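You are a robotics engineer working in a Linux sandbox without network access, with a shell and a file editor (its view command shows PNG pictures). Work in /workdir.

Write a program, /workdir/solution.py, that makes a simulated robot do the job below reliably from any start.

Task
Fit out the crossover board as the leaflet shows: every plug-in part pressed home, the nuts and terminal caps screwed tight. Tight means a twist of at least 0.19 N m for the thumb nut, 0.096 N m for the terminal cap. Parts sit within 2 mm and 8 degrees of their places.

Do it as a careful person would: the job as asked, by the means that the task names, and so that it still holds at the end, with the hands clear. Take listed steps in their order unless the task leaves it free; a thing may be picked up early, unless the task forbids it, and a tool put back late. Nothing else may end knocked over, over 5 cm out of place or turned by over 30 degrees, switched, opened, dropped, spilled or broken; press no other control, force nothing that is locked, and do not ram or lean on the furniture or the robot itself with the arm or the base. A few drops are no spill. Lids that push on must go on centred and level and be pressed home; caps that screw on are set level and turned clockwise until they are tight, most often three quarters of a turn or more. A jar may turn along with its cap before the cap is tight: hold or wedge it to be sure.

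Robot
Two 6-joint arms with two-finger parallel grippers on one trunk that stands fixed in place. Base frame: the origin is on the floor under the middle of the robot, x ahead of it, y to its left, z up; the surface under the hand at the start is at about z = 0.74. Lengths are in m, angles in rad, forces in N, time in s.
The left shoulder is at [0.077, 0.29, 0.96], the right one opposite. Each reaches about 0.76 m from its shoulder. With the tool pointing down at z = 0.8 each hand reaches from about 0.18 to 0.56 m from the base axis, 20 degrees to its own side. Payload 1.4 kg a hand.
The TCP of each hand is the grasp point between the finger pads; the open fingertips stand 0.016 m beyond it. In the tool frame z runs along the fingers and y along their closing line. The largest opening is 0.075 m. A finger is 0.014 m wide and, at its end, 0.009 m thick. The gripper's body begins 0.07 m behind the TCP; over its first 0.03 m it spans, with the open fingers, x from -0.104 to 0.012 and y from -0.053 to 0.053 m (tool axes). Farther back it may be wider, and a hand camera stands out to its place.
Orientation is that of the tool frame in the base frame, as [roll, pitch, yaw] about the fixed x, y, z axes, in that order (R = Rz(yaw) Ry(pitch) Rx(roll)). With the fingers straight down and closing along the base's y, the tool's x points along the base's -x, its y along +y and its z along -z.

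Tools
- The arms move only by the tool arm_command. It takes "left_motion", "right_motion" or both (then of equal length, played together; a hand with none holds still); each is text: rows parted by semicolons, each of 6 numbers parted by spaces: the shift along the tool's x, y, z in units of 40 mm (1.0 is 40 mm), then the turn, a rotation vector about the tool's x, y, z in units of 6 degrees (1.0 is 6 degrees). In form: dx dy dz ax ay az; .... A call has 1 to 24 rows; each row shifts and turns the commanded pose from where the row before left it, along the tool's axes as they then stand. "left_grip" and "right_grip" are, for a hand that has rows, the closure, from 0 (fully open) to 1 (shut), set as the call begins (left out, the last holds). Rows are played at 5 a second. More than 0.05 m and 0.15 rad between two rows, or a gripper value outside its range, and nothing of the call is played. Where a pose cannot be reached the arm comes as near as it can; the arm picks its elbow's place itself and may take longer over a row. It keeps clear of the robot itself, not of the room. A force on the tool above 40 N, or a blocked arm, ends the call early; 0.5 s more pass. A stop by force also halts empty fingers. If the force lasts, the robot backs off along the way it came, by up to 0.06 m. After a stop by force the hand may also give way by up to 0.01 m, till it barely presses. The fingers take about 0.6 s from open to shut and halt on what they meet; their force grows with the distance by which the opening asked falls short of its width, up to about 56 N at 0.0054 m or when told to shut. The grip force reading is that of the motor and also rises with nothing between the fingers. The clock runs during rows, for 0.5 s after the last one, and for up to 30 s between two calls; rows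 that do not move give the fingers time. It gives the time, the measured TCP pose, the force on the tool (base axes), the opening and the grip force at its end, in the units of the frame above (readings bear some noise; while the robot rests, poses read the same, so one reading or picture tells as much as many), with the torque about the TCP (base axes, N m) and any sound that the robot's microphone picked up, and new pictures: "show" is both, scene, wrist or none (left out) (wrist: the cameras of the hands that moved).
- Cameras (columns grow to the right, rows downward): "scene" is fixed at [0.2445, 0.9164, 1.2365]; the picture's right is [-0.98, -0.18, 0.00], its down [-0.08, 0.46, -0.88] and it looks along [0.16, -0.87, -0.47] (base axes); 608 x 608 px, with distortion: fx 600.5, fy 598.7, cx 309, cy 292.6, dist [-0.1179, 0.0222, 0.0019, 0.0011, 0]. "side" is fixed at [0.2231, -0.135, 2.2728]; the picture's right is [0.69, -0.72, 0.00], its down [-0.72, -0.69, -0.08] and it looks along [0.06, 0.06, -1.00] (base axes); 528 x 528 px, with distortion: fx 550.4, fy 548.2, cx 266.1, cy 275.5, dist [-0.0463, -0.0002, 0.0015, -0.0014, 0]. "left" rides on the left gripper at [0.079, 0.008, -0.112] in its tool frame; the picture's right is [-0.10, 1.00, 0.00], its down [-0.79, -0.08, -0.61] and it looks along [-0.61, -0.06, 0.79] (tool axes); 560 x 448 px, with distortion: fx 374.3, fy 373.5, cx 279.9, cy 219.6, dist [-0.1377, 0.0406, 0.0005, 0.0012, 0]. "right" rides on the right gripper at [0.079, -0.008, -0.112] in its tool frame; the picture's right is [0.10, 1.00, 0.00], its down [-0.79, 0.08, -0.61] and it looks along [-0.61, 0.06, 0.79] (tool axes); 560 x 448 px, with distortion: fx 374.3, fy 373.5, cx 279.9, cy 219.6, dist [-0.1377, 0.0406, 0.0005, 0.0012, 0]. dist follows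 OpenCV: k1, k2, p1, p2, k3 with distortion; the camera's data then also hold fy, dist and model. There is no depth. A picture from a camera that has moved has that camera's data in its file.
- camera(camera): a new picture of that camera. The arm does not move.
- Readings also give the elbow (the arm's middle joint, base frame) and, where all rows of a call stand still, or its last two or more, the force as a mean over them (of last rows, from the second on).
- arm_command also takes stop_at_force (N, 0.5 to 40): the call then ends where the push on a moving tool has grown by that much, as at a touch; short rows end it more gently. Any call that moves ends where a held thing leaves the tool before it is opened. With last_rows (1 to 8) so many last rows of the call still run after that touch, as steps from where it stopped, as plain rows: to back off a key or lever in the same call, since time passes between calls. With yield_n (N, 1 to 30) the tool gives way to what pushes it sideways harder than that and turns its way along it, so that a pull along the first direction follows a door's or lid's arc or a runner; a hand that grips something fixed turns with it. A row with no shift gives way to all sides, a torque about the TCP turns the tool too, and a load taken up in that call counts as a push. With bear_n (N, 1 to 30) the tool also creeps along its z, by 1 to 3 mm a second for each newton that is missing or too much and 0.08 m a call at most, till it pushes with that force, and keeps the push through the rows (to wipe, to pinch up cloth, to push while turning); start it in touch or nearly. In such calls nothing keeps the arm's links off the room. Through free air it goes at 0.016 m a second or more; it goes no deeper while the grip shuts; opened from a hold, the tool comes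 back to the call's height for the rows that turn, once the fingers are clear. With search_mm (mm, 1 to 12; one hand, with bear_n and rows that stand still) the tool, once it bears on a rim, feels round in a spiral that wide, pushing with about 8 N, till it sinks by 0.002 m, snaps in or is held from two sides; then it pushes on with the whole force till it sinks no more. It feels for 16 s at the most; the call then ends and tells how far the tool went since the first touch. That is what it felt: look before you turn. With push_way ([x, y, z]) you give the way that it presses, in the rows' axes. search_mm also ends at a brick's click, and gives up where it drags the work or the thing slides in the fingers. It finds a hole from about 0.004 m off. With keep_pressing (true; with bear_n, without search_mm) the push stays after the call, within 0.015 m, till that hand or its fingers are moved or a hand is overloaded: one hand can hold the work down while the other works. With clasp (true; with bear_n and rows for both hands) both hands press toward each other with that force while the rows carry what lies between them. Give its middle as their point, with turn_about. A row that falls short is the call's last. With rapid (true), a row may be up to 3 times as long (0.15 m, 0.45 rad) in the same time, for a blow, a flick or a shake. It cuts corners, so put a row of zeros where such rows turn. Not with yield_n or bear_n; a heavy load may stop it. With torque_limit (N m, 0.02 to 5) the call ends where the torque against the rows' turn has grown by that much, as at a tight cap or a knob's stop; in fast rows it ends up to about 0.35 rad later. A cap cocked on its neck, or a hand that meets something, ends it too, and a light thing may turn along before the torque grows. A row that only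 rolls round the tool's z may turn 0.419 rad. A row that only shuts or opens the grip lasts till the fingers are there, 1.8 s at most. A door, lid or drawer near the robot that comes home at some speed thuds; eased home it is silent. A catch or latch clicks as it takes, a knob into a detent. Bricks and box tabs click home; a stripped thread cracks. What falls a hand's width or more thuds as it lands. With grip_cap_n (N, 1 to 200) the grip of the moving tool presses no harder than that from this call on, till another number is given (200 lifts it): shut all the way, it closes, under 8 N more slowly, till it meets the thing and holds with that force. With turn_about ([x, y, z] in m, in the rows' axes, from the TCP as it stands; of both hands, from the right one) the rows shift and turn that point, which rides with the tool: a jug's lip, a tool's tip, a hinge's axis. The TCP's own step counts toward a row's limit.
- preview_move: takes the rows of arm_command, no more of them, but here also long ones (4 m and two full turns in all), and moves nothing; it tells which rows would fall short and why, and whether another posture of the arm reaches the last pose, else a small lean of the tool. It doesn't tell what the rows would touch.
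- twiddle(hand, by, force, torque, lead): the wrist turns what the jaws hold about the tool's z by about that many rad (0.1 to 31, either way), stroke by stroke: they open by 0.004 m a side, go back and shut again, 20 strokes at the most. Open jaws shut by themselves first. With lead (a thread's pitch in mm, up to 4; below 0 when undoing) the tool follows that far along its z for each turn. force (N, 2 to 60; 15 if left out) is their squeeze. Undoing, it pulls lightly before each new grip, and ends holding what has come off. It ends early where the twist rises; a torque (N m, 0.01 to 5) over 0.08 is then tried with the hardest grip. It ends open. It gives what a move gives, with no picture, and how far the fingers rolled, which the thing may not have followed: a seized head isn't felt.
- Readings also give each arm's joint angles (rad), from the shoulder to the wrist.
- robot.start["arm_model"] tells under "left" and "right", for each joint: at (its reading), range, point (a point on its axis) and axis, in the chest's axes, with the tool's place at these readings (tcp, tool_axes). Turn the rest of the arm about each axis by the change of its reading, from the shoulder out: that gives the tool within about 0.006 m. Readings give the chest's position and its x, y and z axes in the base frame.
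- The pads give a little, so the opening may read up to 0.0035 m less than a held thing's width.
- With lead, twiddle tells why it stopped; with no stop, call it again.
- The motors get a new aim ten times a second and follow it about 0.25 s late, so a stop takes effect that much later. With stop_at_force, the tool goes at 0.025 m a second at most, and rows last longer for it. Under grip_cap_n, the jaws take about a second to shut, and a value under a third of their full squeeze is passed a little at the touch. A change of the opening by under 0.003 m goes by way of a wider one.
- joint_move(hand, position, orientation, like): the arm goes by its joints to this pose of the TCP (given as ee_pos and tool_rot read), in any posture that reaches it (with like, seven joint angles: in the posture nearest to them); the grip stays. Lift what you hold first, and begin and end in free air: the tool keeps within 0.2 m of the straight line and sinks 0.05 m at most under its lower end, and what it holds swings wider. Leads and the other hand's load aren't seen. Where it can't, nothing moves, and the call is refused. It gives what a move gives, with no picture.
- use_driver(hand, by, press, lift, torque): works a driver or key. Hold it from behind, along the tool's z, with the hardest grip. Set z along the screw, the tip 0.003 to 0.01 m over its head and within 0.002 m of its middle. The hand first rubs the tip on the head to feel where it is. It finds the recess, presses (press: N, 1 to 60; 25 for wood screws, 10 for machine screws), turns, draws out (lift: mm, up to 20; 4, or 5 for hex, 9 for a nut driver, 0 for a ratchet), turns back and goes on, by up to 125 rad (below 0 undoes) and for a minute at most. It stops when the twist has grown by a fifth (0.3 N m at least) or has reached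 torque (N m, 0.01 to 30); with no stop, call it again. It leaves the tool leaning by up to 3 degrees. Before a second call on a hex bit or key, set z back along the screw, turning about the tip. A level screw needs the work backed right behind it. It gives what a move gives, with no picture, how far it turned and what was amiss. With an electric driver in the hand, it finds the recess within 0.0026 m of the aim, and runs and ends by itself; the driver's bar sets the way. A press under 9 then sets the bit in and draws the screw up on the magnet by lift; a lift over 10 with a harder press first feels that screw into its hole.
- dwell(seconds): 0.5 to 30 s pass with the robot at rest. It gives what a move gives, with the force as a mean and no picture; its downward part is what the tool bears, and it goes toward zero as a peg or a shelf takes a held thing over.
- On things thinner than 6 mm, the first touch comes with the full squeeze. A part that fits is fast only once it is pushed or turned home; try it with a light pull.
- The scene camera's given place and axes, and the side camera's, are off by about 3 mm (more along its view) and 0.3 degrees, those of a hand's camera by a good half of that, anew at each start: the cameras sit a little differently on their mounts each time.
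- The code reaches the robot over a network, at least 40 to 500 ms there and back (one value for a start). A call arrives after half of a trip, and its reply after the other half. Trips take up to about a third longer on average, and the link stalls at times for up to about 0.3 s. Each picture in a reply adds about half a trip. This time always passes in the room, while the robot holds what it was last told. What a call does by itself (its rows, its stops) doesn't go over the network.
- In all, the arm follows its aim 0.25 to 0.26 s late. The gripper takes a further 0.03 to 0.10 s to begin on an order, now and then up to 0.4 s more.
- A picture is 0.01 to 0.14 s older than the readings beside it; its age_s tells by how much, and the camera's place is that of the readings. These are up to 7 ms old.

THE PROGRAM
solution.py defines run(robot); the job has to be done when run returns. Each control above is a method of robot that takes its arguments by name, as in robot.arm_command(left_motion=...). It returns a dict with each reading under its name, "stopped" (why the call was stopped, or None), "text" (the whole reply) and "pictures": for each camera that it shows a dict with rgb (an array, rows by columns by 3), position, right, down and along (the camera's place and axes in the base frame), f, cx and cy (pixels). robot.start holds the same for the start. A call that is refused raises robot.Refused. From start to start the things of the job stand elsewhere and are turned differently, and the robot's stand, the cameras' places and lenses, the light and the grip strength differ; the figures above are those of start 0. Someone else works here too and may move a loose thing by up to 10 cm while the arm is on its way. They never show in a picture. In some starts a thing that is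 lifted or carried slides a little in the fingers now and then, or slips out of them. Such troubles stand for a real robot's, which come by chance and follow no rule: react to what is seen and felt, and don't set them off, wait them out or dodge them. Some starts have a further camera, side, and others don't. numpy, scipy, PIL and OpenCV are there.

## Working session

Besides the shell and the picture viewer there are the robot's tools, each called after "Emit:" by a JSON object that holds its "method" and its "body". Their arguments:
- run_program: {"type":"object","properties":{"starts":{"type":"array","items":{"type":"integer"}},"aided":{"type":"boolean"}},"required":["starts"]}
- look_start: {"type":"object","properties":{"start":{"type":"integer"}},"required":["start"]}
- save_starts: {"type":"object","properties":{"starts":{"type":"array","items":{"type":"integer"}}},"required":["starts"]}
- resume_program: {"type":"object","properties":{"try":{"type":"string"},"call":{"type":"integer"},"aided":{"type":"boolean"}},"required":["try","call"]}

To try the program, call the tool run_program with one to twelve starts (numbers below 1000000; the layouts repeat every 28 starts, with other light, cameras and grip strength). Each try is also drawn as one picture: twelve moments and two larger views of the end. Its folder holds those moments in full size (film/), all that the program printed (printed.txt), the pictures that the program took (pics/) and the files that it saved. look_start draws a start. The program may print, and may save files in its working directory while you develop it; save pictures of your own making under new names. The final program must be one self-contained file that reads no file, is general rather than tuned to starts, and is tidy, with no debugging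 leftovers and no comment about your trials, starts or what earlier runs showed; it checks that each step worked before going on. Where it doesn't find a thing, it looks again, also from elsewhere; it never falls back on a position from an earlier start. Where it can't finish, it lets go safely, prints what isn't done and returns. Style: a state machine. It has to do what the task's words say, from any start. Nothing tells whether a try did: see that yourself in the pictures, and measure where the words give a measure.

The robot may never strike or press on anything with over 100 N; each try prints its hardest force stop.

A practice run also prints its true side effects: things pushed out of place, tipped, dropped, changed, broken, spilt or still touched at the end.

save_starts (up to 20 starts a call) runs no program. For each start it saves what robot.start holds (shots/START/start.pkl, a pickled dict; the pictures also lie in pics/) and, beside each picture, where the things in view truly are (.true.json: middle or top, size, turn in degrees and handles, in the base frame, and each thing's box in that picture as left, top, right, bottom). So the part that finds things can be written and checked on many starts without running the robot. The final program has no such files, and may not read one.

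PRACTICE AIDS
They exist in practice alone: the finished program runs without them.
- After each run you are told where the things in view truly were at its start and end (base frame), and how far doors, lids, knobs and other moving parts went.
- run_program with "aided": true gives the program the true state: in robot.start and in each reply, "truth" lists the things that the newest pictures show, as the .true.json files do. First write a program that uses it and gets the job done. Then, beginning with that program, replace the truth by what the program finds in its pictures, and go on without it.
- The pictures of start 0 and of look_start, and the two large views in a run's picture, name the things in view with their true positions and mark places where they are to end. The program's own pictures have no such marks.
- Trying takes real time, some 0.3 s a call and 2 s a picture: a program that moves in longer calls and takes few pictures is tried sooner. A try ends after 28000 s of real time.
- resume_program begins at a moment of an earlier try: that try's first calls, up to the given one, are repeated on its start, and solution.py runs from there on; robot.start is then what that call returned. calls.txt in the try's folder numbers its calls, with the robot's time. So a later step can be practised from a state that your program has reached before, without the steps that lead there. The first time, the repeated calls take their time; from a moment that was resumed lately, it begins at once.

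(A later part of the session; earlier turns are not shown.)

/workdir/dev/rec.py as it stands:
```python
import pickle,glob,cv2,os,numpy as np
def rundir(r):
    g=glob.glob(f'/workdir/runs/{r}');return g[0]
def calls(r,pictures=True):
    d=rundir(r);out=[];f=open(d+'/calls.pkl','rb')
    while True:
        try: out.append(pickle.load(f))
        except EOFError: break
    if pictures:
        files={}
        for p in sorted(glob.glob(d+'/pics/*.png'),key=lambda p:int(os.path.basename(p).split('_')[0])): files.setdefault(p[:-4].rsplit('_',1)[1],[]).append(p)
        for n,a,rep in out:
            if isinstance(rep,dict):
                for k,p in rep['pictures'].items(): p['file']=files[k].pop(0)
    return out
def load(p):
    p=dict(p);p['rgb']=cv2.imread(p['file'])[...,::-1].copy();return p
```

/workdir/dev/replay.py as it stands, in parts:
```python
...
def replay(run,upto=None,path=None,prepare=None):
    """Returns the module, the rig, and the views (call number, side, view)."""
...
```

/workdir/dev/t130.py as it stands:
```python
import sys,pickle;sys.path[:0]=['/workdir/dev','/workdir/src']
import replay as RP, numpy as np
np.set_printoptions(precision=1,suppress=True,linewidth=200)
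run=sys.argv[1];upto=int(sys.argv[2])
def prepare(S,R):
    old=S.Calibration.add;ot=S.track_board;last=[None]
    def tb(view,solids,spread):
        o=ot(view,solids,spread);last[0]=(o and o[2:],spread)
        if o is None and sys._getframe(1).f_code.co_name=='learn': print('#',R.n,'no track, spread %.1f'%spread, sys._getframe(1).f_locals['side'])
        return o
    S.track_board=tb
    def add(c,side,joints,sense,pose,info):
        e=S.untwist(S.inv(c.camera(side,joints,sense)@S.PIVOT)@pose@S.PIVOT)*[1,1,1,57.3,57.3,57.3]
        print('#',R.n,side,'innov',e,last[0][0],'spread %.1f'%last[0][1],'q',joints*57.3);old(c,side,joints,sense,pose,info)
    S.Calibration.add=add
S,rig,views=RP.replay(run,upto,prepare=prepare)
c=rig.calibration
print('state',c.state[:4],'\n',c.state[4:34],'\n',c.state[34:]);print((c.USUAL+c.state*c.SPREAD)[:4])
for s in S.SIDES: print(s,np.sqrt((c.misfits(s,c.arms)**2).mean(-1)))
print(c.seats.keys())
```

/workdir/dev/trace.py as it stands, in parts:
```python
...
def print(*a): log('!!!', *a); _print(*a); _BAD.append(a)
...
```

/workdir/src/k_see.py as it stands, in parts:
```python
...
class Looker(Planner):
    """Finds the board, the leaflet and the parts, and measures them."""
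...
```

Emit:
{"method": "run_program", "body": {"starts": [130,139,132,133,134,135,136,137,138,158], "aided": true}}

```text
start 130: the program ran to its end; ended at 2600 s after 1124 calls; force stops 0; side effects: none; picture: runs/038_start130/film.png
truly, at the start (base frame, m): large coil middle [0.62, -0.206, 0.753], turned 26.0 degrees; medium coil middle [0.463, -0.376, 0.751], turned -93.0 degrees; small coil middle [0.419, -0.118, 0.749], turned 154.0 degrees; film capacitor middle [0.374, 0.29, 0.748], turned 27.0 degrees; box capacitor middle [0.507, 0.407, 0.746], turned -50.0 degrees; film capacitor middle [0.698, 0.446, 0.748], turned -124.0 degrees; can capacitor middle [0.439, 0.523, 0.751], turned 84.0 degrees; cement resistor middle [0.491, 0.272, 0.746], turned -33.0 degrees; power resistor middle [0.39, 0.59, 0.746], turned -116.0 degrees; cement resistor middle [0.631, 0.465, 0.746], turned 2.0 degrees; tweeter fuse middle [0.392, 0.496, 0.745], turned 156.0 degrees; link plug middle [0.561, 0.549, 0.746], turned 86.0 degrees; load plug middle [0.699, 0.259, 0.749], turned -13.0 degrees; thumb nut middle [0.549, -0.303, 0.746], turned -40.0 degrees; thumb nut middle [0.442, -0.252, 0.746], turned -125.0 degrees; thumb nut middle [0.582, -0.103, 0.746], turned -176.0 degrees
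truly, at the end (base frame, m): large coil middle [0.554, 0.175, 0.769], turned 130.0 degrees; medium coil middle [0.556, 0.09, 0.767], turned -108.0 degrees; small coil middle [0.555, 0.016, 0.765], turned -164.0 degrees; film capacitor middle [0.49, 0.085, 0.774], turned 90.0 degrees; box capacitor middle [0.49, 0.135, 0.771], turned -90.0 degrees; film capacitor middle [0.49, 0.185, 0.774], turned 90.0 degrees; can capacitor middle [0.49, 0.035, 0.777], turned 90.0 degrees; cement resistor middle [0.438, 0.085, 0.774], turned -90.0 degrees; power resistor middle [0.438, 0.135, 0.776], turned -90.0 degrees; cement resistor middle [0.438, 0.185, 0.774], turned 90.0 degrees; tweeter fuse middle [0.438, 0.03, 0.771], turned -90.0 degrees; link plug middle [0.49, -0.008, 0.772], turned -90.0 degrees; load plug middle [0.438, -0.035, 0.772], turned -90.0 degrees; thumb nut middle [0.555, 0.015, 0.78], turned 40.0 degrees; thumb nut middle [0.555, 0.09, 0.784], turned -50.0 degrees; thumb nut middle [0.555, 0.175, 0.788], turned 157.0 degrees
FIT: the medium coil has moved in the fingers

start 139: the program ran to its end; ended at 3273 s after 1426 calls; force stops 0; side effects: xo nut2 on the floor; picture: runs/038_start139/film.png
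truly, at the start (base frame, m): large coil middle [0.359, -0.261, 0.753], turned 171.0 degrees; medium coil middle [0.494, -0.308, 0.751], turned 45.0 degrees; small coil middle [0.428, -0.228, 0.749], turned 18.0 degrees; film capacitor middle [0.331, 0.305, 0.748], turned 134.0 degrees; box capacitor middle [0.564, 0.239, 0.746], turned -137.0 degrees; film capacitor middle [0.428, 0.501, 0.748], turned -127.0 degrees; can capacitor middle [0.624, 0.253, 0.751], turned 102.0 degrees; cement resistor middle [0.339, 0.243, 0.746], turned 81.0 degrees; power resistor middle [0.604, 0.309, 0.746], turned 115.0 degrees; cement resistor middle [0.525, 0.429, 0.746], turned 86.0 degrees; tweeter fuse middle [0.345, 0.489, 0.745], turned -136.0 degrees; link plug middle [0.464, 0.401, 0.752], turned -96.0 degrees; load plug middle [0.347, 0.428, 0.749], turned -19.0 degrees; thumb nut middle [0.566, -0.296, 0.746], turned 94.0 degrees; thumb nut middle [0.606, -0.065, 0.746], turned 169.0 degrees; thumb nut middle [0.567, -0.144, 0.746], turned 88.0 degrees
truly, at the end (base frame, m): large coil middle [0.505, 0.125, 0.769], turned 156.0 degrees; medium coil middle [0.506, 0.039, 0.767], turned 52.0 degrees; small coil middle [0.505, -0.035, 0.765], turned 81.0 degrees; film capacitor middle [0.44, 0.035, 0.773], turned 90.0 degrees; box capacitor middle [0.44, 0.085, 0.771], turned -90.0 degrees; film capacitor middle [0.44, 0.135, 0.774], turned -90.0 degrees; can capacitor middle [0.44, -0.015, 0.777], turned 90.0 degrees; cement resistor middle [0.388, 0.135, 0.774], turned -90.0 degrees; power resistor middle [0.388, 0.085, 0.776], turned -90.0 degrees; cement resistor middle [0.388, 0.035, 0.774], turned -90.0 degrees; tweeter fuse middle [0.388, -0.02, 0.771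], turned 90.0 degrees; link plug middle [0.44, -0.058, 0.772], turned 90.0 degrees; load plug middle [0.388, -0.085, 0.772], turned 90.0 degrees; thumb nut middle [0.505, 0.04, 0.784], turned 84.0 degrees; thumb nut middle [0.505, 0.125, 0.788], turned -103.0 degrees; thumb nut middle [0.051, -0.042, 0.013], turned 9.0 degrees
PICK: the part has slipped out of the fingers
PICK: the part has slipped out of the fingers
FIT: a move was stopped in row 8 (right hand): the held thing left the tool; the commanded pose is now the measured one
FIT: a move was stopped in row 3 (left hand): the held thing left the tool; the commanded pose is now the measured one
ABORT

start 132: the program ran to its end; ended at 2270 s after 883 calls; force stops 0; side effects: none; picture: runs/038_start132/film.png
truly, at the start (base frame, m): large coil middle [0.371, -0.326, 0.753], turned -112.0 degrees; medium coil middle [0.569, -0.314, 0.751], turned 86.0 degrees; small coil middle [0.69, -0.2, 0.749], turned 84.0 degrees; film capacitor middle [0.688, 0.349, 0.748], turned -115.0 degrees; box capacitor middle [0.616, 0.162, 0.746], turned -87.0 degrees; film capacitor middle [0.331, 0.306, 0.748], turned -158.0 degrees; can capacitor middle [0.456, 0.31, 0.756], turned -90.0 degrees; cement resistor middle [0.442, 0.387, 0.746], turned -114.0 degrees; power resistor middle [0.55, 0.298, 0.746], turned -4.0 degrees; cement resistor middle [0.47, 0.587, 0.746], turned -54.0 degrees; tweeter fuse middle [0.594, 0.373, 0.745], turned -157.0 degrees; link plug middle [0.324, 0.05, 0.746], turned 71.0 degrees; load plug middle [0.555, 0.239, 0.755], turned -174.0 degrees; thumb nut middle [0.382, -0.106, 0.746], turned -86.0 degrees; thumb nut middle [0.516, -0.135, 0.746], turned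 15.0 degrees; thumb nut middle [0.592, -0.023, 0.746], turned 75.0 degrees
truly, at the end (base frame, m): large coil middle [0.504, 0.175, 0.769], turned -6.0 degrees; medium coil middle [0.505, 0.089, 0.767], turned 56.0 degrees; small coil middle [0.506, 0.015, 0.765], turned 112.0 degrees; film capacitor middle [0.44, 0.185, 0.774], turned 90.0 degrees; box capacitor middle [0.44, 0.135, 0.771], turned -90.0 degrees; film capacitor middle [0.44, 0.085, 0.774], turned -90.0 degrees; can capacitor middle [0.44, 0.035, 0.777], turned -90.0 degrees; cement resistor middle [0.388, 0.185, 0.774], turned -90.0 degrees; power resistor middle [0.388, 0.135, 0.776], turned -90.0 degrees; cement resistor middle [0.388, 0.085, 0.774], turned 90.0 degrees; tweeter fuse middle [0.388, 0.03, 0.771], turned -90.0 degrees; link plug middle [0.44, -0.008, 0.772], turned 90.0 degrees; load plug middle [0.388, -0.035, 0.772], turned 90.0 degrees; thumb nut middle [0.505, 0.09, 0.784], turned 43.0 degrees; thumb nut middle [0.505, 0.015, 0.78], turned 104.0 degrees; thumb nut middle [0.505, 0.175, 0.788], turned 126.0 degrees
FIT: the small coil has moved in the fingers
FIT: the small coil does not go in
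FIT: the link plug has moved in the fingers

start 133: the program ran to its end; ended at 1823 s after 804 calls; force stops 0; side effects: none; picture: runs/038_start133/film.png
truly, at the start (base frame, m): large coil middle [0.411, -0.3, 0.753], turned 28.0 degrees; medium coil middle [0.604, -0.372, 0.751], turned -6.0 degrees; small coil middle [0.402, -0.457, 0.749], turned 97.0 degrees; film capacitor middle [0.393, 0.196, 0.748], turned 56.0 degrees; box capacitor middle [0.501, 0.147, 0.746], turned 124.0 degrees; film capacitor middle [0.264, 0.177, 0.748], turned -134.0 degrees; can capacitor middle [0.598, -0.02, 0.751], turned -175.0 degrees; cement resistor middle [0.546, -0.003, 0.746], turned -47.0 degrees; power resistor middle [0.386, 0.413, 0.746], turned 71.0 degrees; cement resistor middle [0.51, 0.291, 0.746], turned 101.0 degrees; tweeter fuse middle [0.557, 0.167, 0.745], turned -7.0 degrees; link plug middle [0.594, 0.062, 0.746], turned -144.0 degrees; load plug middle [0.44, 0.425, 0.749], turned -124.0 degrees; thumb nut middle [0.264, -0.16, 0.746], turned -99.0 degrees; thumb nut middle [0.411, -0.532, 0.746], turned -111.0 degrees; thumb nut middle [0.527, -0.235, 0.746], turned 132.0 degrees
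truly, at the end (base frame, m): large coil middle [0.455, 0.025, 0.769], turned 29.0 degrees; medium coil middle [0.455, -0.06, 0.767], turned 53.0 degrees; small coil middle [0.455, -0.136, 0.765], turned -47.0 degrees; film capacitor middle [0.39, 0.035, 0.774], turned 90.0 degrees; box capacitor middle [0.39, -0.015, 0.771], turned -90.0 degrees; film capacitor middle [0.39, -0.065, 0.774], turned -90.0 degrees; can capacitor middle [0.39, -0.115, 0.777], turned -90.0 degrees; cement resistor middle [0.338, 0.035, 0.774], turned -90.0 degrees; power resistor middle [0.338, -0.015, 0.776], turned 90.0 degrees; cement resistor middle [0.338, -0.065, 0.774], turned 90.0 degrees; tweeter fuse middle [0.338, -0.12, 0.771], turned 90.0 degrees; link plug middle [0.39, -0.158, 0.772], turned -90.0 degrees; load plug middle [0.338, -0.185, 0.772], turned 90.0 degrees; thumb nut middle [0.455, -0.135, 0.78], turned -10.0 degrees; thumb nut middle [0.455, -0.06, 0.784], turned -44.0 degrees; thumb nut middle [0.455, 0.025, 0.788], turned 178.0 degrees

start 134: the program ran to its end; ended at 3612 s after 1408 calls; force stops 0; side effects: none; picture: runs/038_start134/film.png
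truly, at the start (base frame, m): large coil middle [0.401, -0.354, 0.753], turned -154.0 degrees; medium coil middle [0.454, -0.444, 0.751], turned 177.0 degrees; small coil middle [0.419, -0.276, 0.749], turned 93.0 degrees; film capacitor middle [0.397, 0.116, 0.748], turned -148.0 degrees; box capacitor middle [0.59, 0.109, 0.746], turned 178.0 degrees; film capacitor middle [0.493, 0.153, 0.748], turned -100.0 degrees; can capacitor middle [0.299, 0.452, 0.751], turned 0.0 degrees; cement resistor middle [0.52, 0.237, 0.746], turned 114.0 degrees; power resistor middle [0.555, 0.371, 0.746], turned 70.0 degrees; cement resistor middle [0.385, 0.348, 0.746], turned 41.0 degrees; tweeter fuse middle [0.634, 0.278, 0.745], turned 42.0 degrees; link plug middle [0.443, 0.088, 0.751], turned -179.0 degrees; load plug middle [0.532, 0.051, 0.749], turned -126.0 degrees; thumb nut middle [0.321, -0.276, 0.746], turned -54.0 degrees; thumb nut middle [0.327, -0.491, 0.746], turned 160.0 degrees; thumb nut middle [0.395, -0.483, 0.746], turned 132.0 degrees
truly, at the end (base frame, m): large coil middle [0.401, -0.354, 0.753], turned -154.0 degrees; medium coil middle [0.454, -0.444, 0.751], turned 177.0 degrees; small coil middle [0.419, -0.276, 0.749], turned 93.0 degrees; film capacitor middle [0.39, 0.035, 0.774], turned 90.0 degrees; box capacitor middle [0.39, -0.015, 0.771], turned 90.0 degrees; film capacitor middle [0.39, -0.065, 0.774], turned 90.0 degrees; can capacitor middle [0.39, -0.115, 0.777], turned -90.0 degrees; cement resistor middle [0.52, 0.237, 0.746], turned 114.0 degrees; power resistor middle [0.555, 0.371, 0.746], turned 70.0 degrees; cement resistor middle [0.338, 0.035, 0.774], turned -90.0 degrees; tweeter fuse middle [0.634, 0.278, 0.745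], turned 42.0 degrees; link plug middle [0.39, -0.158, 0.772], turned -90.0 degrees; load plug middle [0.56, 0.038, 0.749], turned -126.0 degrees; thumb nut middle [0.321, -0.276, 0.746], turned -54.0 degrees; thumb nut middle [0.327, -0.491, 0.746], turned 160.0 degrees; thumb nut middle [0.395, -0.483, 0.746], turned 132.0 degrees
PICK: the fingers have missed the large coil
FIT: the link plug does not sit as it should
ABORT

start 135: the program ran to its end; ended at 2163 s after 862 calls; force stops 0; side effects: none; picture: runs/038_start135/film.png
truly, at the start (base frame, m): large coil middle [0.463, -0.243, 0.753], turned -3.0 degrees; medium coil middle [0.355, -0.341, 0.751], turned -110.0 degrees; small coil middle [0.222, 0.164, 0.749], turned -2.0 degrees; film capacitor middle [0.445, 0.424, 0.748], turned 54.0 degrees; box capacitor middle [0.215, 0.045, 0.746], turned 170.0 degrees; film capacitor middle [0.289, 0.242, 0.752], turned 178.0 degrees; can capacitor middle [0.397, 0.534, 0.751], turned 29.0 degrees; cement resistor middle [0.249, 0.241, 0.746], turned -162.0 degrees; power resistor middle [0.359, 0.331, 0.746], turned 171.0 degrees; cement resistor middle [0.377, 0.579, 0.746], turned 32.0 degrees; tweeter fuse middle [0.245, 0.436, 0.745], turned -83.0 degrees; link plug middle [0.338, 0.408, 0.746], turned 28.0 degrees; load plug middle [0.256, 0.315, 0.749], turned 139.0 degrees; thumb nut middle [0.549, -0.293, 0.746], turned -156.0 degrees; thumb nut middle [0.255, -0.36, 0.746], turned -52.0 degrees; thumb nut middle [0.226, -0.281, 0.746], turned -119.0 degrees
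truly, at the end (base frame, m): large coil middle [0.405, 0.175, 0.769], turned -10.0 degrees; medium coil middle [0.405, 0.089, 0.767], turned -95.0 degrees; small coil middle [0.405, 0.015, 0.765], turned 149.0 degrees; film capacitor middle [0.34, 0.185, 0.774], turned -90.0 degrees; box capacitor middle [0.34, 0.135, 0.771], turned -90.0 degrees; film capacitor middle [0.34, 0.085, 0.774], turned 90.0 degrees; can capacitor middle [0.34, 0.035, 0.777], turned -90.0 degrees; cement resistor middle [0.288, 0.085, 0.774], turned 90.0 degrees; power resistor middle [0.288, 0.135, 0.776], turned -90.0 degrees; cement resistor middle [0.288, 0.185, 0.774], turned -90.0 degrees; tweeter fuse middle [0.288, 0.03, 0.771], turned -90.0 degrees; link plug middle [0.34, -0.008, 0.772], turned -90.0 degrees; load plug middle [0.288, -0.035, 0.772], turned 90.0 degrees; thumb nut middle [0.405, 0.09, 0.784], turned -74.0 degrees; thumb nut middle [0.405, 0.015, 0.78], turned 125.0 degrees; thumb nut middle [0.405, 0.175, 0.788], turned 10.0 degrees
PICK: the small coil cannot be reached
PICK: the small coil cannot be reached
PICK: the small coil cannot be reached
PICK: the fingers have met something

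start 136: the program ran to its end; ended at 2019 s after 781 calls; force stops 0; side effects: none; picture: runs/038_start136/film.png
truly, at the start (base frame, m): large coil middle [0.405, -0.275, 0.753], turned -89.0 degrees; medium coil middle [0.419, -0.504, 0.751], turned 157.0 degrees; small coil middle [0.542, -0.217, 0.749], turned -149.0 degrees; film capacitor middle [0.521, 0.304, 0.748], turned 154.0 degrees; box capacitor middle [0.571, 0.151, 0.746], turned -119.0 degrees; film capacitor middle [0.435, 0.19, 0.752], turned 0.0 degrees; can capacitor middle [0.393, 0.456, 0.751], turned 47.0 degrees; cement resistor middle [0.379, 0.366, 0.752], turned 78.0 degrees; power resistor middle [0.519, 0.133, 0.75], turned 47.0 degrees; cement resistor middle [0.293, 0.222, 0.746], turned 75.0 degrees; tweeter fuse middle [0.533, 0.237, 0.745], turned -70.0 degrees; link plug middle [0.52, 0.371, 0.746], turned 13.0 degrees; load plug middle [0.276, 0.448, 0.749], turned -167.0 degrees; thumb nut middle [0.273, -0.138, 0.746], turned 82.0 degrees; thumb nut middle [0.442, -0.423, 0.746], turned 16.0 degrees; thumb nut middle [0.309, -0.237, 0.746], turned -36.0 degrees
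truly, at the end (base frame, m): large coil middle [0.455, 0.126, 0.769], turned 2.0 degrees; medium coil middle [0.454, 0.04, 0.767], turned 53.0 degrees; small coil middle [0.455, -0.036, 0.765], turned 45.0 degrees; film capacitor middle [0.39, 0.135, 0.774], turned -90.0 degrees; box capacitor middle [0.39, 0.085, 0.771], turned -90.0 degrees; film capacitor middle [0.39, 0.035, 0.774], turned -90.0 degrees; can capacitor middle [0.39, -0.015, 0.777], turned 90.0 degrees; cement resistor middle [0.338, 0.034, 0.775], turned -90.0 degrees; power resistor middle [0.338, 0.085, 0.776], turned 90.0 degrees; cement resistor middle [0.338, 0.135, 0.774], turned 90.0 degrees; tweeter fuse middle [0.338, -0.02, 0.771], turned 90.0 degrees; link plug middle [0.39, -0.058, 0.772], turned -90.0 degrees; load plug middle [0.338, -0.085, 0.772], turned 90.0 degrees; thumb nut middle [0.455, 0.04, 0.784], turned -106.0 degrees; thumb nut middle [0.455, 0.125, 0.788], turned 0.0 degrees; thumb nut middle [0.455, -0.035, 0.78], turned 122.0 degrees

start 137: the program ran to its end; ended at 1914 s after 820 calls; force stops 0; side effects: none; picture: runs/038_start137/film.png
truly, at the start (base frame, m): large coil middle [0.496, -0.132, 0.753], turned 136.0 degrees; medium coil middle [0.412, -0.342, 0.751], turned -138.0 degrees; small coil middle [0.449, -0.236, 0.749], turned -111.0 degrees; film capacitor middle [0.514, 0.387, 0.748], turned 136.0 degrees; box capacitor middle [0.278, 0.104, 0.746], turned -112.0 degrees; film capacitor middle [0.268, 0.174, 0.748], turned 37.0 degrees; can capacitor middle [0.418, 0.562, 0.751], turned -114.0 degrees; cement resistor middle [0.299, 0.268, 0.746], turned 98.0 degrees; power resistor middle [0.289, 0.398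, 0.746], turned 12.0 degrees; cement resistor middle [0.557, 0.218, 0.746], turned 110.0 degrees; tweeter fuse middle [0.558, 0.291, 0.745], turned -15.0 degrees; link plug middle [0.548, 0.054, 0.746], turned -114.0 degrees; load plug middle [0.524, 0.499, 0.749], turned -154.0 degrees; thumb nut middle [0.31, -0.254, 0.746], turned -12.0 degrees; thumb nut middle [0.356, -0.173, 0.746], turned 37.0 degrees; thumb nut middle [0.275, 0.001, 0.746], turned -12.0 degrees
truly, at the end (base frame, m): large coil middle [0.454, 0.175, 0.769], turned 113.0 degrees; medium coil middle [0.454, 0.09, 0.767], turned 127.0 degrees; small coil middle [0.455, 0.014, 0.765], turned -57.0 degrees; film capacitor middle [0.39, 0.085, 0.774], turned -90.0 degrees; box capacitor middle [0.39, 0.135, 0.771], turned 90.0 degrees; film capacitor middle [0.39, 0.185, 0.774], turned -90.0 degrees; can capacitor middle [0.39, 0.035, 0.777], turned 90.0 degrees; cement resistor middle [0.338, 0.185, 0.774], turned -90.0 degrees; power resistor middle [0.338, 0.135, 0.776], turned 90.0 degrees; cement resistor middle [0.338, 0.085, 0.774], turned -90.0 degrees; tweeter fuse middle [0.338, 0.03, 0.771], turned -90.0 degrees; link plug middle [0.39, -0.008, 0.772], turned -90.0 degrees; load plug middle [0.338, -0.035, 0.772], turned -90.0 degrees; thumb nut middle [0.455, 0.175, 0.788], turned 108.0 degrees; thumb nut middle [0.455, 0.015, 0.78], turned 158.0 degrees; thumb nut middle [0.455, 0.09, 0.784], turned 17.0 degrees
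PICK: a move was stopped in row 5 (right hand): the held thing left the tool; the commanded pose is now the measured one

start 138: the program ran to its end; ended at 1823 s after 775 calls; force stops 0; side effects: none; picture: runs/038_start138/film.png
truly, at the start (base frame, m): large coil middle [0.29, -0.313, 0.753], turned 80.0 degrees; medium coil middle [0.304, -0.501, 0.751], turned -96.0 degrees; small coil middle [0.385, -0.378, 0.749], turned -74.0 degrees; film capacitor middle [0.421, 0.492, 0.748], turned -7.0 degrees; box capacitor middle [0.483, 0.157, 0.746], turned 165.0 degrees; film capacitor middle [0.257, 0.514, 0.748], turned -172.0 degrees; can capacitor middle [0.358, 0.174, 0.751], turned -34.0 degrees; cement resistor middle [0.479, 0.307, 0.746], turned -4.0 degrees; power resistor middle [0.242, 0.172, 0.746], turned 53.0 degrees; cement resistor middle [0.232, 0.26, 0.746], turned 82.0 degrees; tweeter fuse middle [0.475, 0.208, 0.745], turned 86.0 degrees; link plug middle [0.429, 0.294, 0.746], turned -42.0 degrees; load plug middle [0.248, 0.338, 0.749], turned -135.0 degrees; thumb nut middle [0.321, -0.382, 0.746], turned -103.0 degrees; thumb nut middle [0.47, -0.136, 0.746], turned 173.0 degrees; thumb nut middle [0.451, -0.44, 0.746], turned -58.0 degrees
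truly, at the end (base frame, m): large coil middle [0.404, 0.075, 0.769], turned 20.0 degrees; medium coil middle [0.404, -0.01, 0.767], turned -179.0 degrees; small coil middle [0.405, -0.086, 0.765], turned -37.0 degrees; film capacitor middle [0.34, 0.085, 0.774], turned -90.0 degrees; box capacitor middle [0.34, 0.036, 0.772], turned -90.0 degrees; film capacitor middle [0.34, -0.015, 0.774], turned 90.0 degrees; can capacitor middle [0.34, -0.065, 0.777], turned -90.0 degrees; cement resistor middle [0.288, -0.015, 0.774], turned 90.0 degrees; power resistor middle [0.288, 0.035, 0.776], turned 90.0 degrees; cement resistor middle [0.288, 0.085, 0.774], turned 90.0 degrees; tweeter fuse middle [0.288, -0.07, 0.771], turned -90.0 degrees; link plug middle [0.34, -0.108, 0.772], turned 90.0 degrees; load plug middle [0.288, -0.135, 0.772], turned 90.0 degrees; thumb nut middle [0.405, 0.075, 0.788], turned 60.0 degrees; thumb nut middle [0.405, -0.085, 0.78], turned -78.0 degrees; thumb nut middle [0.405, -0.01, 0.784], turned 157.0 degrees

start 158: the program ran to its end; ended at 2443 s after 1067 calls; force stops 0; side effects: none; picture: runs/038_start158/film.png
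truly, at the start (base frame, m): large coil middle [0.62, -0.206, 0.753], turned 26.0 degrees; medium coil middle [0.463, -0.376, 0.751], turned -93.0 degrees; small coil middle [0.419, -0.118, 0.749], turned 154.0 degrees; film capacitor middle [0.374, 0.29, 0.748], turned 27.0 degrees; box capacitor middle [0.507, 0.407, 0.746], turned -50.0 degrees; film capacitor middle [0.698, 0.446, 0.748], turned -124.0 degrees; can capacitor middle [0.439, 0.523, 0.751], turned 84.0 degrees; cement resistor middle [0.491, 0.272, 0.746], turned -33.0 degrees; power resistor middle [0.39, 0.59, 0.746], turned -116.0 degrees; cement resistor middle [0.631, 0.465, 0.746], turned 2.0 degrees; tweeter fuse middle [0.392, 0.496, 0.745], turned 156.0 degrees; link plug middle [0.561, 0.549, 0.746], turned 86.0 degrees; load plug middle [0.699, 0.259, 0.749], turned -13.0 degrees; thumb nut middle [0.549, -0.303, 0.746], turned -40.0 degrees; thumb nut middle [0.442, -0.252, 0.746], turned -125.0 degrees; thumb nut middle [0.582, -0.103, 0.746], turned -176.0 degrees
truly, at the end (base frame, m): large coil middle [0.555, 0.175, 0.769], turned 133.0 degrees; medium coil middle [0.556, 0.09, 0.767], turned -115.0 degrees; small coil middle [0.555, 0.015, 0.765], turned -162.0 degrees; film capacitor middle [0.49, 0.085, 0.774], turned -90.0 degrees; box capacitor middle [0.49, 0.135, 0.771], turned -90.0 degrees; film capacitor middle [0.49, 0.185, 0.773], turned 90.0 degrees; can capacitor middle [0.49, 0.035, 0.777], turned 90.0 degrees; cement resistor middle [0.438, 0.085, 0.774], turned -90.0 degrees; power resistor middle [0.438, 0.135, 0.776], turned -90.0 degrees; cement resistor middle [0.438, 0.185, 0.774], turned 90.0 degrees; tweeter fuse middle [0.438, 0.03, 0.771], turned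 -90.0 degrees; link plug middle [0.49, -0.008, 0.772], turned -90.0 degrees; load plug middle [0.438, -0.035, 0.772], turned -90.0 degrees; thumb nut middle [0.555, 0.09, 0.784], turned 11.0 degrees; thumb nut middle [0.555, 0.015, 0.78], turned -38.0 degrees; thumb nut middle [0.555, 0.175, 0.788], turned 148.0 degrees
```

```bash
cd /workdir; head -70 runs/038_start134/log.txt | cut -c1-420; python dev/t130.py 038_start134 60 2>&1 | sed 's/np.int64//g' | cut -c1-180
```

```text
#0 t0 cpu0 FIND_BOARD 
#14 t33 cpu3 SURVEY 
    stock 37 [('box ca', [190.0, 191.0], 2.5), ('film c', [-5.0, 199.0], 2.4), ('film c', [98.0, 235.0], 2.4), ('can ca', [-102.0, 538.0], 2.3), ('power ', [156.0, 451.0], 2.3), ('red te', [115.0, -126.0], 2.3), ('link p', [43.0, 176.0], 2.0), ('tweete', [-80.0, -145.0], 1.6), ('medium', [-44.0, -50.0], 1.3), ('large ', [55.0, -98.0], 1.3), ('cement', [-11.0, 427.0], 2.2), ('cement', [125.0, 322.0], 2.1), ('black ', 
#51 t127 cpu13 LOCATE large coil
    measure large coil 2 False [55.2, -97.9, 13.2] up [0.0, 0.0, 1.0] score 0.26 rough oriented
    measure large coil 3 False [55.2, -97.9, 13.2] up [0.0, 0.0, 1.0] score 0.26 rough oriented
#54 t144 cpu14 SEARCH large coil
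    stock 7 [('red te', [115.0, -127.0], 2.2), ('tweete', [-80.0, -145.0], 1.6), ('medium', [-11.0, -147.0], 1.4), ('large ', [19.0, -131.0], 1.3)]
#62 t163 cpu17 LOCATE large coil
    measure large coil 2 False [18.9, -131.3, 27.8] up [-1.0, 0.0, 0.0] score 0.35 rough oriented
    measure large coil 3 True [19.3, -136.7, 24.5] up [-1.0, 0.0, 0.0] score 0.7  oriented
    measure medium coil 3 False [-10.6, -147.1, 21.6] up [-1.0, -0.0, 0.0] score 0.43 rough oriented
#65 t173 cpu19 PICK 
    pick right closing [-0.0, 0.0, -1.0] z [1.0, -0.0, -0.0] at [-7.0, 6.0, 0.0] down -1.0
    refit #66 0.55 [0.3, -1.1, 2.2, -1.1, 0.0, 0.0]
!!! PICK: the fingers have missed the large coil
#77 t200 cpu21 RECOVER 
#80 t204 cpu21 LOCATE large coil
    measure large coil 2 False [18.6, -139.1, 24.2] up [-1.0, 0.0, 0.0] score 0.7  oriented
    measure large coil 3 False [18.6, -139.1, 24.2] up [-1.0, 0.0, 0.0] score 0.7  oriented
#84 t212 cpu22 SEARCH large coil
    stock 6 [('red te', [116.0, -126.0], 2.0), ('tweete', [80.0, -4.0], 1.5), ('medium', [84.0, -147.0], 1.7), ('large ', [-30.0, -141.0], 1.3)]
#90 t226 cpu25 LOCATE large coil
    measure large coil 2 False [-29.7, -140.8, 28.2] up [-1.0, -0.0, 0.0] score 0.33 rough oriented
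    measure large coil 3 False [-29.7, -140.8, 28.2] up [-1.0, -0.0, 0.0] score 0.33 rough oriented
#94 t238 cpu26 SEARCH large coil
    stock 26 [('box ca', [190.0, 193.0], 2.4), ('film c', [-5.0, 199.0], 2.4), ('film c', [98.0, 232.0], 2.3), ('power ', [158.0, 451.0], 2.3), ('can ca', [-98.0, 536.0], 2.3), ('thumb ', [-5.0, -403.0], 2.0), ('red te', [116.0, -126.0], 2.0), ('link p', [44.0, 170.0], 1.7), ('tweete', [-18.0, -140.0], 1.5), ('thumb ', [36.0, 334.0], 1.0), ('thumb ', [42.0, -357.0], 1.0), ('medium', [56.0, 14.0], 1.6), ('large ', [53
#134 t340 cpu37 LOCATE large coil
    measure large coil 2 False [52.8, -33.6, 28.6] up [-1.0, 0.0, 0.0] score 0.27 rough oriented
    measure large coil 3 False [52.8, -33.6, 28.6] up [-1.0, 0.0, 0.0] score 0.27 rough oriented
#138 t359 cpu39 SEARCH large coil
    stock 6 [('red te', [115.0, -127.0], 2.2), ('tweete', [87.0, -46.0], 1.4), ('medium', [58.0, 8.0], 1.5), ('large ', [15.0, -145.0], 1.3)]
#147 t376 cpu43 LOCATE large coil
    measure large coil 2 True [17.5, -133.7, -4.9] up [0.01, 0.0, 1.0] score 0.78 rough oriented
    measure large coil 3 False [17.5, -133.7, -4.9] up [0.01, 0.0, 1.0] score 0.78 rough oriented
#150 t387 cpu43 SEARCH large coil
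    stock 26 [('box ca', [190.0, 194.0], 2.5), ('film c', [-5.0, 200.0], 2.4), ('can ca', [-100.0, 536.0], 2.3), ('film c', [98.0, 233.0], 2.3), ('red te', [117.0, -127.0], 2.3), ('power ', [158.0, 451.0], 2.2), ('tweete', [236.0, 355.0], 2.1), ('link p', [44.0, 171.0], 2.0), ('thumb ', [-73.0, -412.0], 1.8), ('thumb ', [35.0, -370.0], 1.2), ('thumb ', [54.0, -349.0], 1.2), ('medium', [-14.0, -57.0], 1.5), ('large ',
#187 t472 cpu55 LOCATE large coil
    measure large coil 2 False [58.4, -53.7, 28.0] up [-1.0, -0.0, 0.0] score 0.31 rough oriented
    measure large coil 3 False [58.4, -53.7, 28.0] up [-1.0, -0.0, 0.0] score 0.31 rough oriented
#191 t490 cpu56 SEARCH large coil
    stock 6 [('red te', [115.0, -127.0], 2.1), ('medium', [78.0, -151.0], 1.6)]
#198 t506 cpu59 LOCATE large coil
    measure large coil 2 False [58.7, 90.1, 12.7] up [0.0, 0.0, 1.0] score 0.45  oriented
    measure large coil 3 False [58.7, 90.1, 12.7] up [0.0, 0.0, 1.0] score 0.45  oriented
#203 t520 cpu60 SEARCH large coil
    stock 26 [('box ca', [191.0, 193.0], 2.5), ('film c', [96.0, 232.0], 2.4), ('can ca', [-101.0, 535.0], 2.3), ('power ', [159.0, 451.0], 2.3), ('film c', [-5.0, 200.0], 2.3), ('tweete', [237.0, 356.0], 1.9), ('red te', [115.0, -126.0], 1.8), ('link p', [34.0, 160.0], 1.8), ('thumb ', [-72.0, -411.0], 1.7), ('large ', [-57.0, -130.0], 1.4), ('medium', [69.0, -132.0], 1.4), ('cement', [-14.0, 425.0], 2.2), ('cement'
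#235 t604 cpu72 LOCATE large coil
    measure large coil 2 False [-57.1, -129.7, 27.9] up [-1.0, 0.0, 0.01] score 0.42 rough oriented
    measure large coil 3 False [-57.1, -129.7, 27.9] up [-1.0, 0.0, 0.01] score 0.42 rough oriented
#240 t626 cpu73 SEARCH large coil
    stock 5 [('large ', [-79.0, -119.0], 1.4), ('medium', [-19.0, -110.0], 1.4)]
#245 t638 cpu77 LOCATE medium coil
    measure medium coil 2 False [-19.3, -109.5, 22.0] up [-1.0, 0.0, 0.0] score 0.39 rough oriented
    measure medium coil 3 False [-19.3, -109.5, 22.0] up [-1.0, 0.0, 0.0] score 0.39 rough oriented
#249 t649 cpu78 SEARCH medium coil
    stock 26 [('box ca', [190.0, 194.0], 2.4), ('power ', [158.0, 451.0], 2.4), ('can ca', [-101.0, 536.0], 2.3), ('film c', [98.0, 233.0], 2.3), ('film c', [-5.0, 200.0], 2.2), ('tweete', [238.0, 356.0], 2.2), ('red te', [114.0, -127.0], 2.1), ('link p', [45.0, 172.0], 2.0), ('thumb ', [-4.0, -403.0], 1.5), ('thumb ', [-72.0, -411.0], 1.5), ('medium', [27.0, -138.0], 1.6), ('large ', [-63.0, -142.0], 1.4), ('cement'
#282 t732 cpu89 LOCATE medium coil
    measure medium coil 2 False [26.5, -137.7, 22.6] up [-1.0, -0.0, 0.0] score 0.6 rough oriented
    measure medium coil 3 False [26.5, -137.7, 22.6] up [-1.0, -0.0, 0.0] score 0.6 rough oriented
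#288 t754 cpu90 SEARCH medium coil
    stock 8 [('red te', [114.0, -126.0], 2.2), ('large ', [-41.0, -150.0], 1.5)]
#297 t773 cpu93 LOCATE medium coil
    measure medium coil 2 False [111.4, 591.3, 6.3] up [-1.0, -0.0, 0.01] score 0.28 rough oriented
    measure medium coil 3 False [111.4, 591.3, 6.3] up [-1.0, -0.0, 0.01] score 0.28 rough oriented
#301 t786 cpu94 SEARCH medium coil
    stock 26 [('box ca', [190.0, 192.0], 2.5), ('can ca', [-93.0, 535.0], 2.3), ('power ', [159.0, 450.0], 2.3), ('tweete', [237.0, 354.0], 2.3), ('film c', [98.0, 233.0], 2.3), ('link p', [43.0, 173.0], 2.2), ('red te', [115.0, -127.0], 2.1), ('film c', [-6.0, 200.0], 2.1), ('thumb ', [-78.0, -196.0], 1.6), ('thumb ', [-5.0, -403.0], 1.5), ('large ', [43.0, -137.0], 1.5), ('medium', [-15.0, -68.0], 1.4), ('cement', 
#337 t875 cpu105 LOCATE medium coil
    measure medium coil 2 False [-14.7, -68.2, 22.3] up [-1.0, 0.0, 0.0] score 0.42 rough oriented
    measure medium coil 3 False [-14.7, -68.2, 22.3] up [-1.0, 0.0, 0.0] score 0.42 rough oriented
# 2 left innov [56.53 65.3  -4.65  0.52  0.61 -2.95] ((63), 63) spread 8.0 q [-18.41  19.51 105.3   40.21  29.17 -46.81]
# 3 left innov [ 1.76  0.03 -0.67 -0.24  0.17  0.  ] ((60), 62) spread 8.0 q [ -31.67   45.11   78.55   47.54   31.3  -112.47]
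# 4 left innov [ 0.63 -0.36  0.65  0.04  0.02  0.03] ((75), 79) spread 2.4 q [ -22.88   46.88   81.02   56.47   27.97 -103.57]
# 5 left innov [-0.15 -0.03  0.37 -0.03  0.19  0.06] ((96), 96) spread 2.1 q [ -26.47   41.33   96.34   33.47   33.06 -106.69]
# 6 left innov [-0.58 -0.1   0.59  0.01  0.04  0.02] ((110), 110) spread 1.6 q [ -29.95   35.38  110.85   10.8    28.72 -102.23]
# 7 left innov [-0.14 -0.26 -0.27  0.03 -0.01 -0.06] ((84), 88) spread 1.7 q [-21.88  24.94 125.3    4.16  32.4  -94.93]
# 9 right innov [-3.35 -2.84  1.06  0.06  0.13 -1.84] ((82), 82) spread 8.0 q [ -1.13  28.62 102.13  56.3  -41.64  35.77]
# 10 right innov [-1.76  0.23 -0.17  0.26 -0.1  -0.2 ] ((110), 110) spread 6.5 q [ 26.61  35.12  94.8   36.76 -17.99  13.45]
# 11 right innov [ 0.29  0.35 -0.06  0.13 -0.08 -0.01] ((108), 108) spread 2.3 q [ 29.71  47.81  76.45  55.46 -12.99  -4.54]
# 12 right innov [ 0.57  0.34  0.2  -0.21  0.09 -0.13] ((115), 115) spread 1.9 q [ 26.27  46.8   66.48  70.35 -12.12  22.24]
# 13 right innov [-0.06 -0.69 -0.4   0.11  0.03 -0.03] ((104), 105) spread 1.5 q [36.48 42.78 71.13 62.13 -1.16 15.96]
# 14 right innov [ 1.19  0.25 -0.19 -0.03  0.16  0.05] ((85), 85) spread 1.5 q [ 40.56  50.33  71.93  72.02  15.77 -18.55]
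# 23 left innov [ 0.6   1.68  0.45 -0.28  0.33  0.29] ((12), 12) spread 1.9 q [-26.93  45.92  64.11  79.36 -12.07  88.19]
# 27 right innov [-0.1  -0.14  0.02 -0.16 -0.06 -0.11] ((34), 36) spread 2.1 q [-24.44  10.76 113.66  66.15  -6.17 -25.59]
# 29 right innov [0.73 0.45 0.23 0.   0.01 0.11] ((34), 34) spread 1.5 q [  1.57  17.17 103.83  49.63   4.16 -36.4 ]
# 46 right innov [-0.19 -0.42  0.46  0.12 -0.07  0.08] ((43), 43) spread 1.7 q [-12.73   6.58 125.5   61.13 -19.56   9.38]
# 52 no track, spread 1.7 right
# 52 no track, spread 8.0 right
# 53 right innov [-0.46  0.4   0.65 -0.   -0.07 -0.09] ((61), 66) spread 1.5 q [  3.7   59.52  57.68  81.19 -24.08  47.91]
# 54 right innov [ 0.69 -0.22  0.28  0.09  0.11 -0.01] ((17), 17) spread 1.5 q [ -7.79  57.36  69.76  66.47 -41.05  25.78]
# 55 right innov [-0.14 -0.36  0.21  0.18 -0.02  0.02] ((54), 56) spread 1.5 q [ -4.59  44.39  79.06  75.78 -22.61  20.83]
# 56 right innov [-0.23 -1.2  -0.26  0.2   0.04 -0.04] ((21), 25) spread 1.5 q [ -3.27  43.1   79.62  54.93 -28.53  63.74]
# 58 right innov [ 0.    0.76  0.32 -0.12 -0.05 -0.05] ((74), 77) spread 1.5 q [  6.86  38.66  88.32  63.7  -34.5   51.9 ]
# 60 right innov [-0.22  0.4   0.22 -0.1  -0.06  0.05] ((27), 27) spread 1.5 q [ 18.74  40.75  69.55  55.89 -13.09  48.26]
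state [-0.37 -1.14 -0.11  0.01] 
 [ 0.12  0.12 -0.12 -0.06 -0.94  0.12  0.31 -0.14  0.02  0.14  0.44 -0.69  0.   -0.18 -0.45 -0.47  1.42  0.   -0.49  0.28  0.17 -0.07  0.04 -0.35 -0.81 -0.59 -0.17 -0.52 -0.    0.5
 [-0.11 -0.09  0.16 -0.25 -0.24  0.13  0.34  0.08  0.14  0.29  0.21 -0.54  0.   -0.34 -0.22  0.84  0.95  0.   -0.66  0.17  0.84 -0.16  0.64 -0.06 -0.95 -0.61 -1.33 -0.19 -0.08 -0.0
[399.16 -79.7  755.56   0.  ]
left [0.46 0.61 0.45 0.48 0.54 0.48 0.86]
right [0.6  0.38 0.62 0.74 0.25 0.98 0.5  0.75 0.38 0.88 0.62 0.57 1.7  0.93 0.59]
dict_keys(['left', 'right'])
```

```bash
cd /workdir; export OMP_NUM_THREADS=1 OPENBLAS_NUM_THREADS=1; cat > dev/t139.py <<'E'
import sys;sys.path[:0]=['/workdir/dev','/workdir/src']
import replay as RP, numpy as np,cv2
np.set_printoptions(precision=1,suppress=True,linewidth=200)
run=sys.argv[1]
def prepare(S,R):
    old=S.Looker.find_leaflet
    def fl(m,v,margin):
        old(m,v,margin);print('leaflet',len(v),m.leaflet[:3,3],np.degrees(np.arctan2(m.leaflet[1,1],m.leaflet[0,1]))-90)
    S.Looker.find_leaflet=fl
S,rig,views=RP.replay(run,52,prepare=prepare)
V=[(n,v) for n,s,v in views if s=='right' and n>14]
ims=[cv2.resize(cv2.imread(f'runs/{run}/pics/000_scene.png'),(336,269))]
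for n,v in V[:19]:
    im=v.rgb[...,::-1].copy();cv2.putText(im,str(n),(5,25),0,1,(0,255,255),2);ims.append(cv2.resize(im,(336,269)))
ims=(ims+[0*ims[0]]*20)[:20]
cv2.imwrite('dev/t.png',np.vstack([np.hstack(ims[k:k+4]) for k in range(0,20,4)]))
E
python dev/t139.py 038_start134
```

```text
leaflet 0 [ 161.2 -192.8  -16. ] 0.7760000000000105
leaflet 1 [ 185.2 -131.6  -16. ] 0.7760000000000105
leaflet 7 [ 182.4 -130.4  -16. ] 0.7760000000000105
leaflet 37 [ 179.6 -133.2  -16. ] -0.5439999999999827
```

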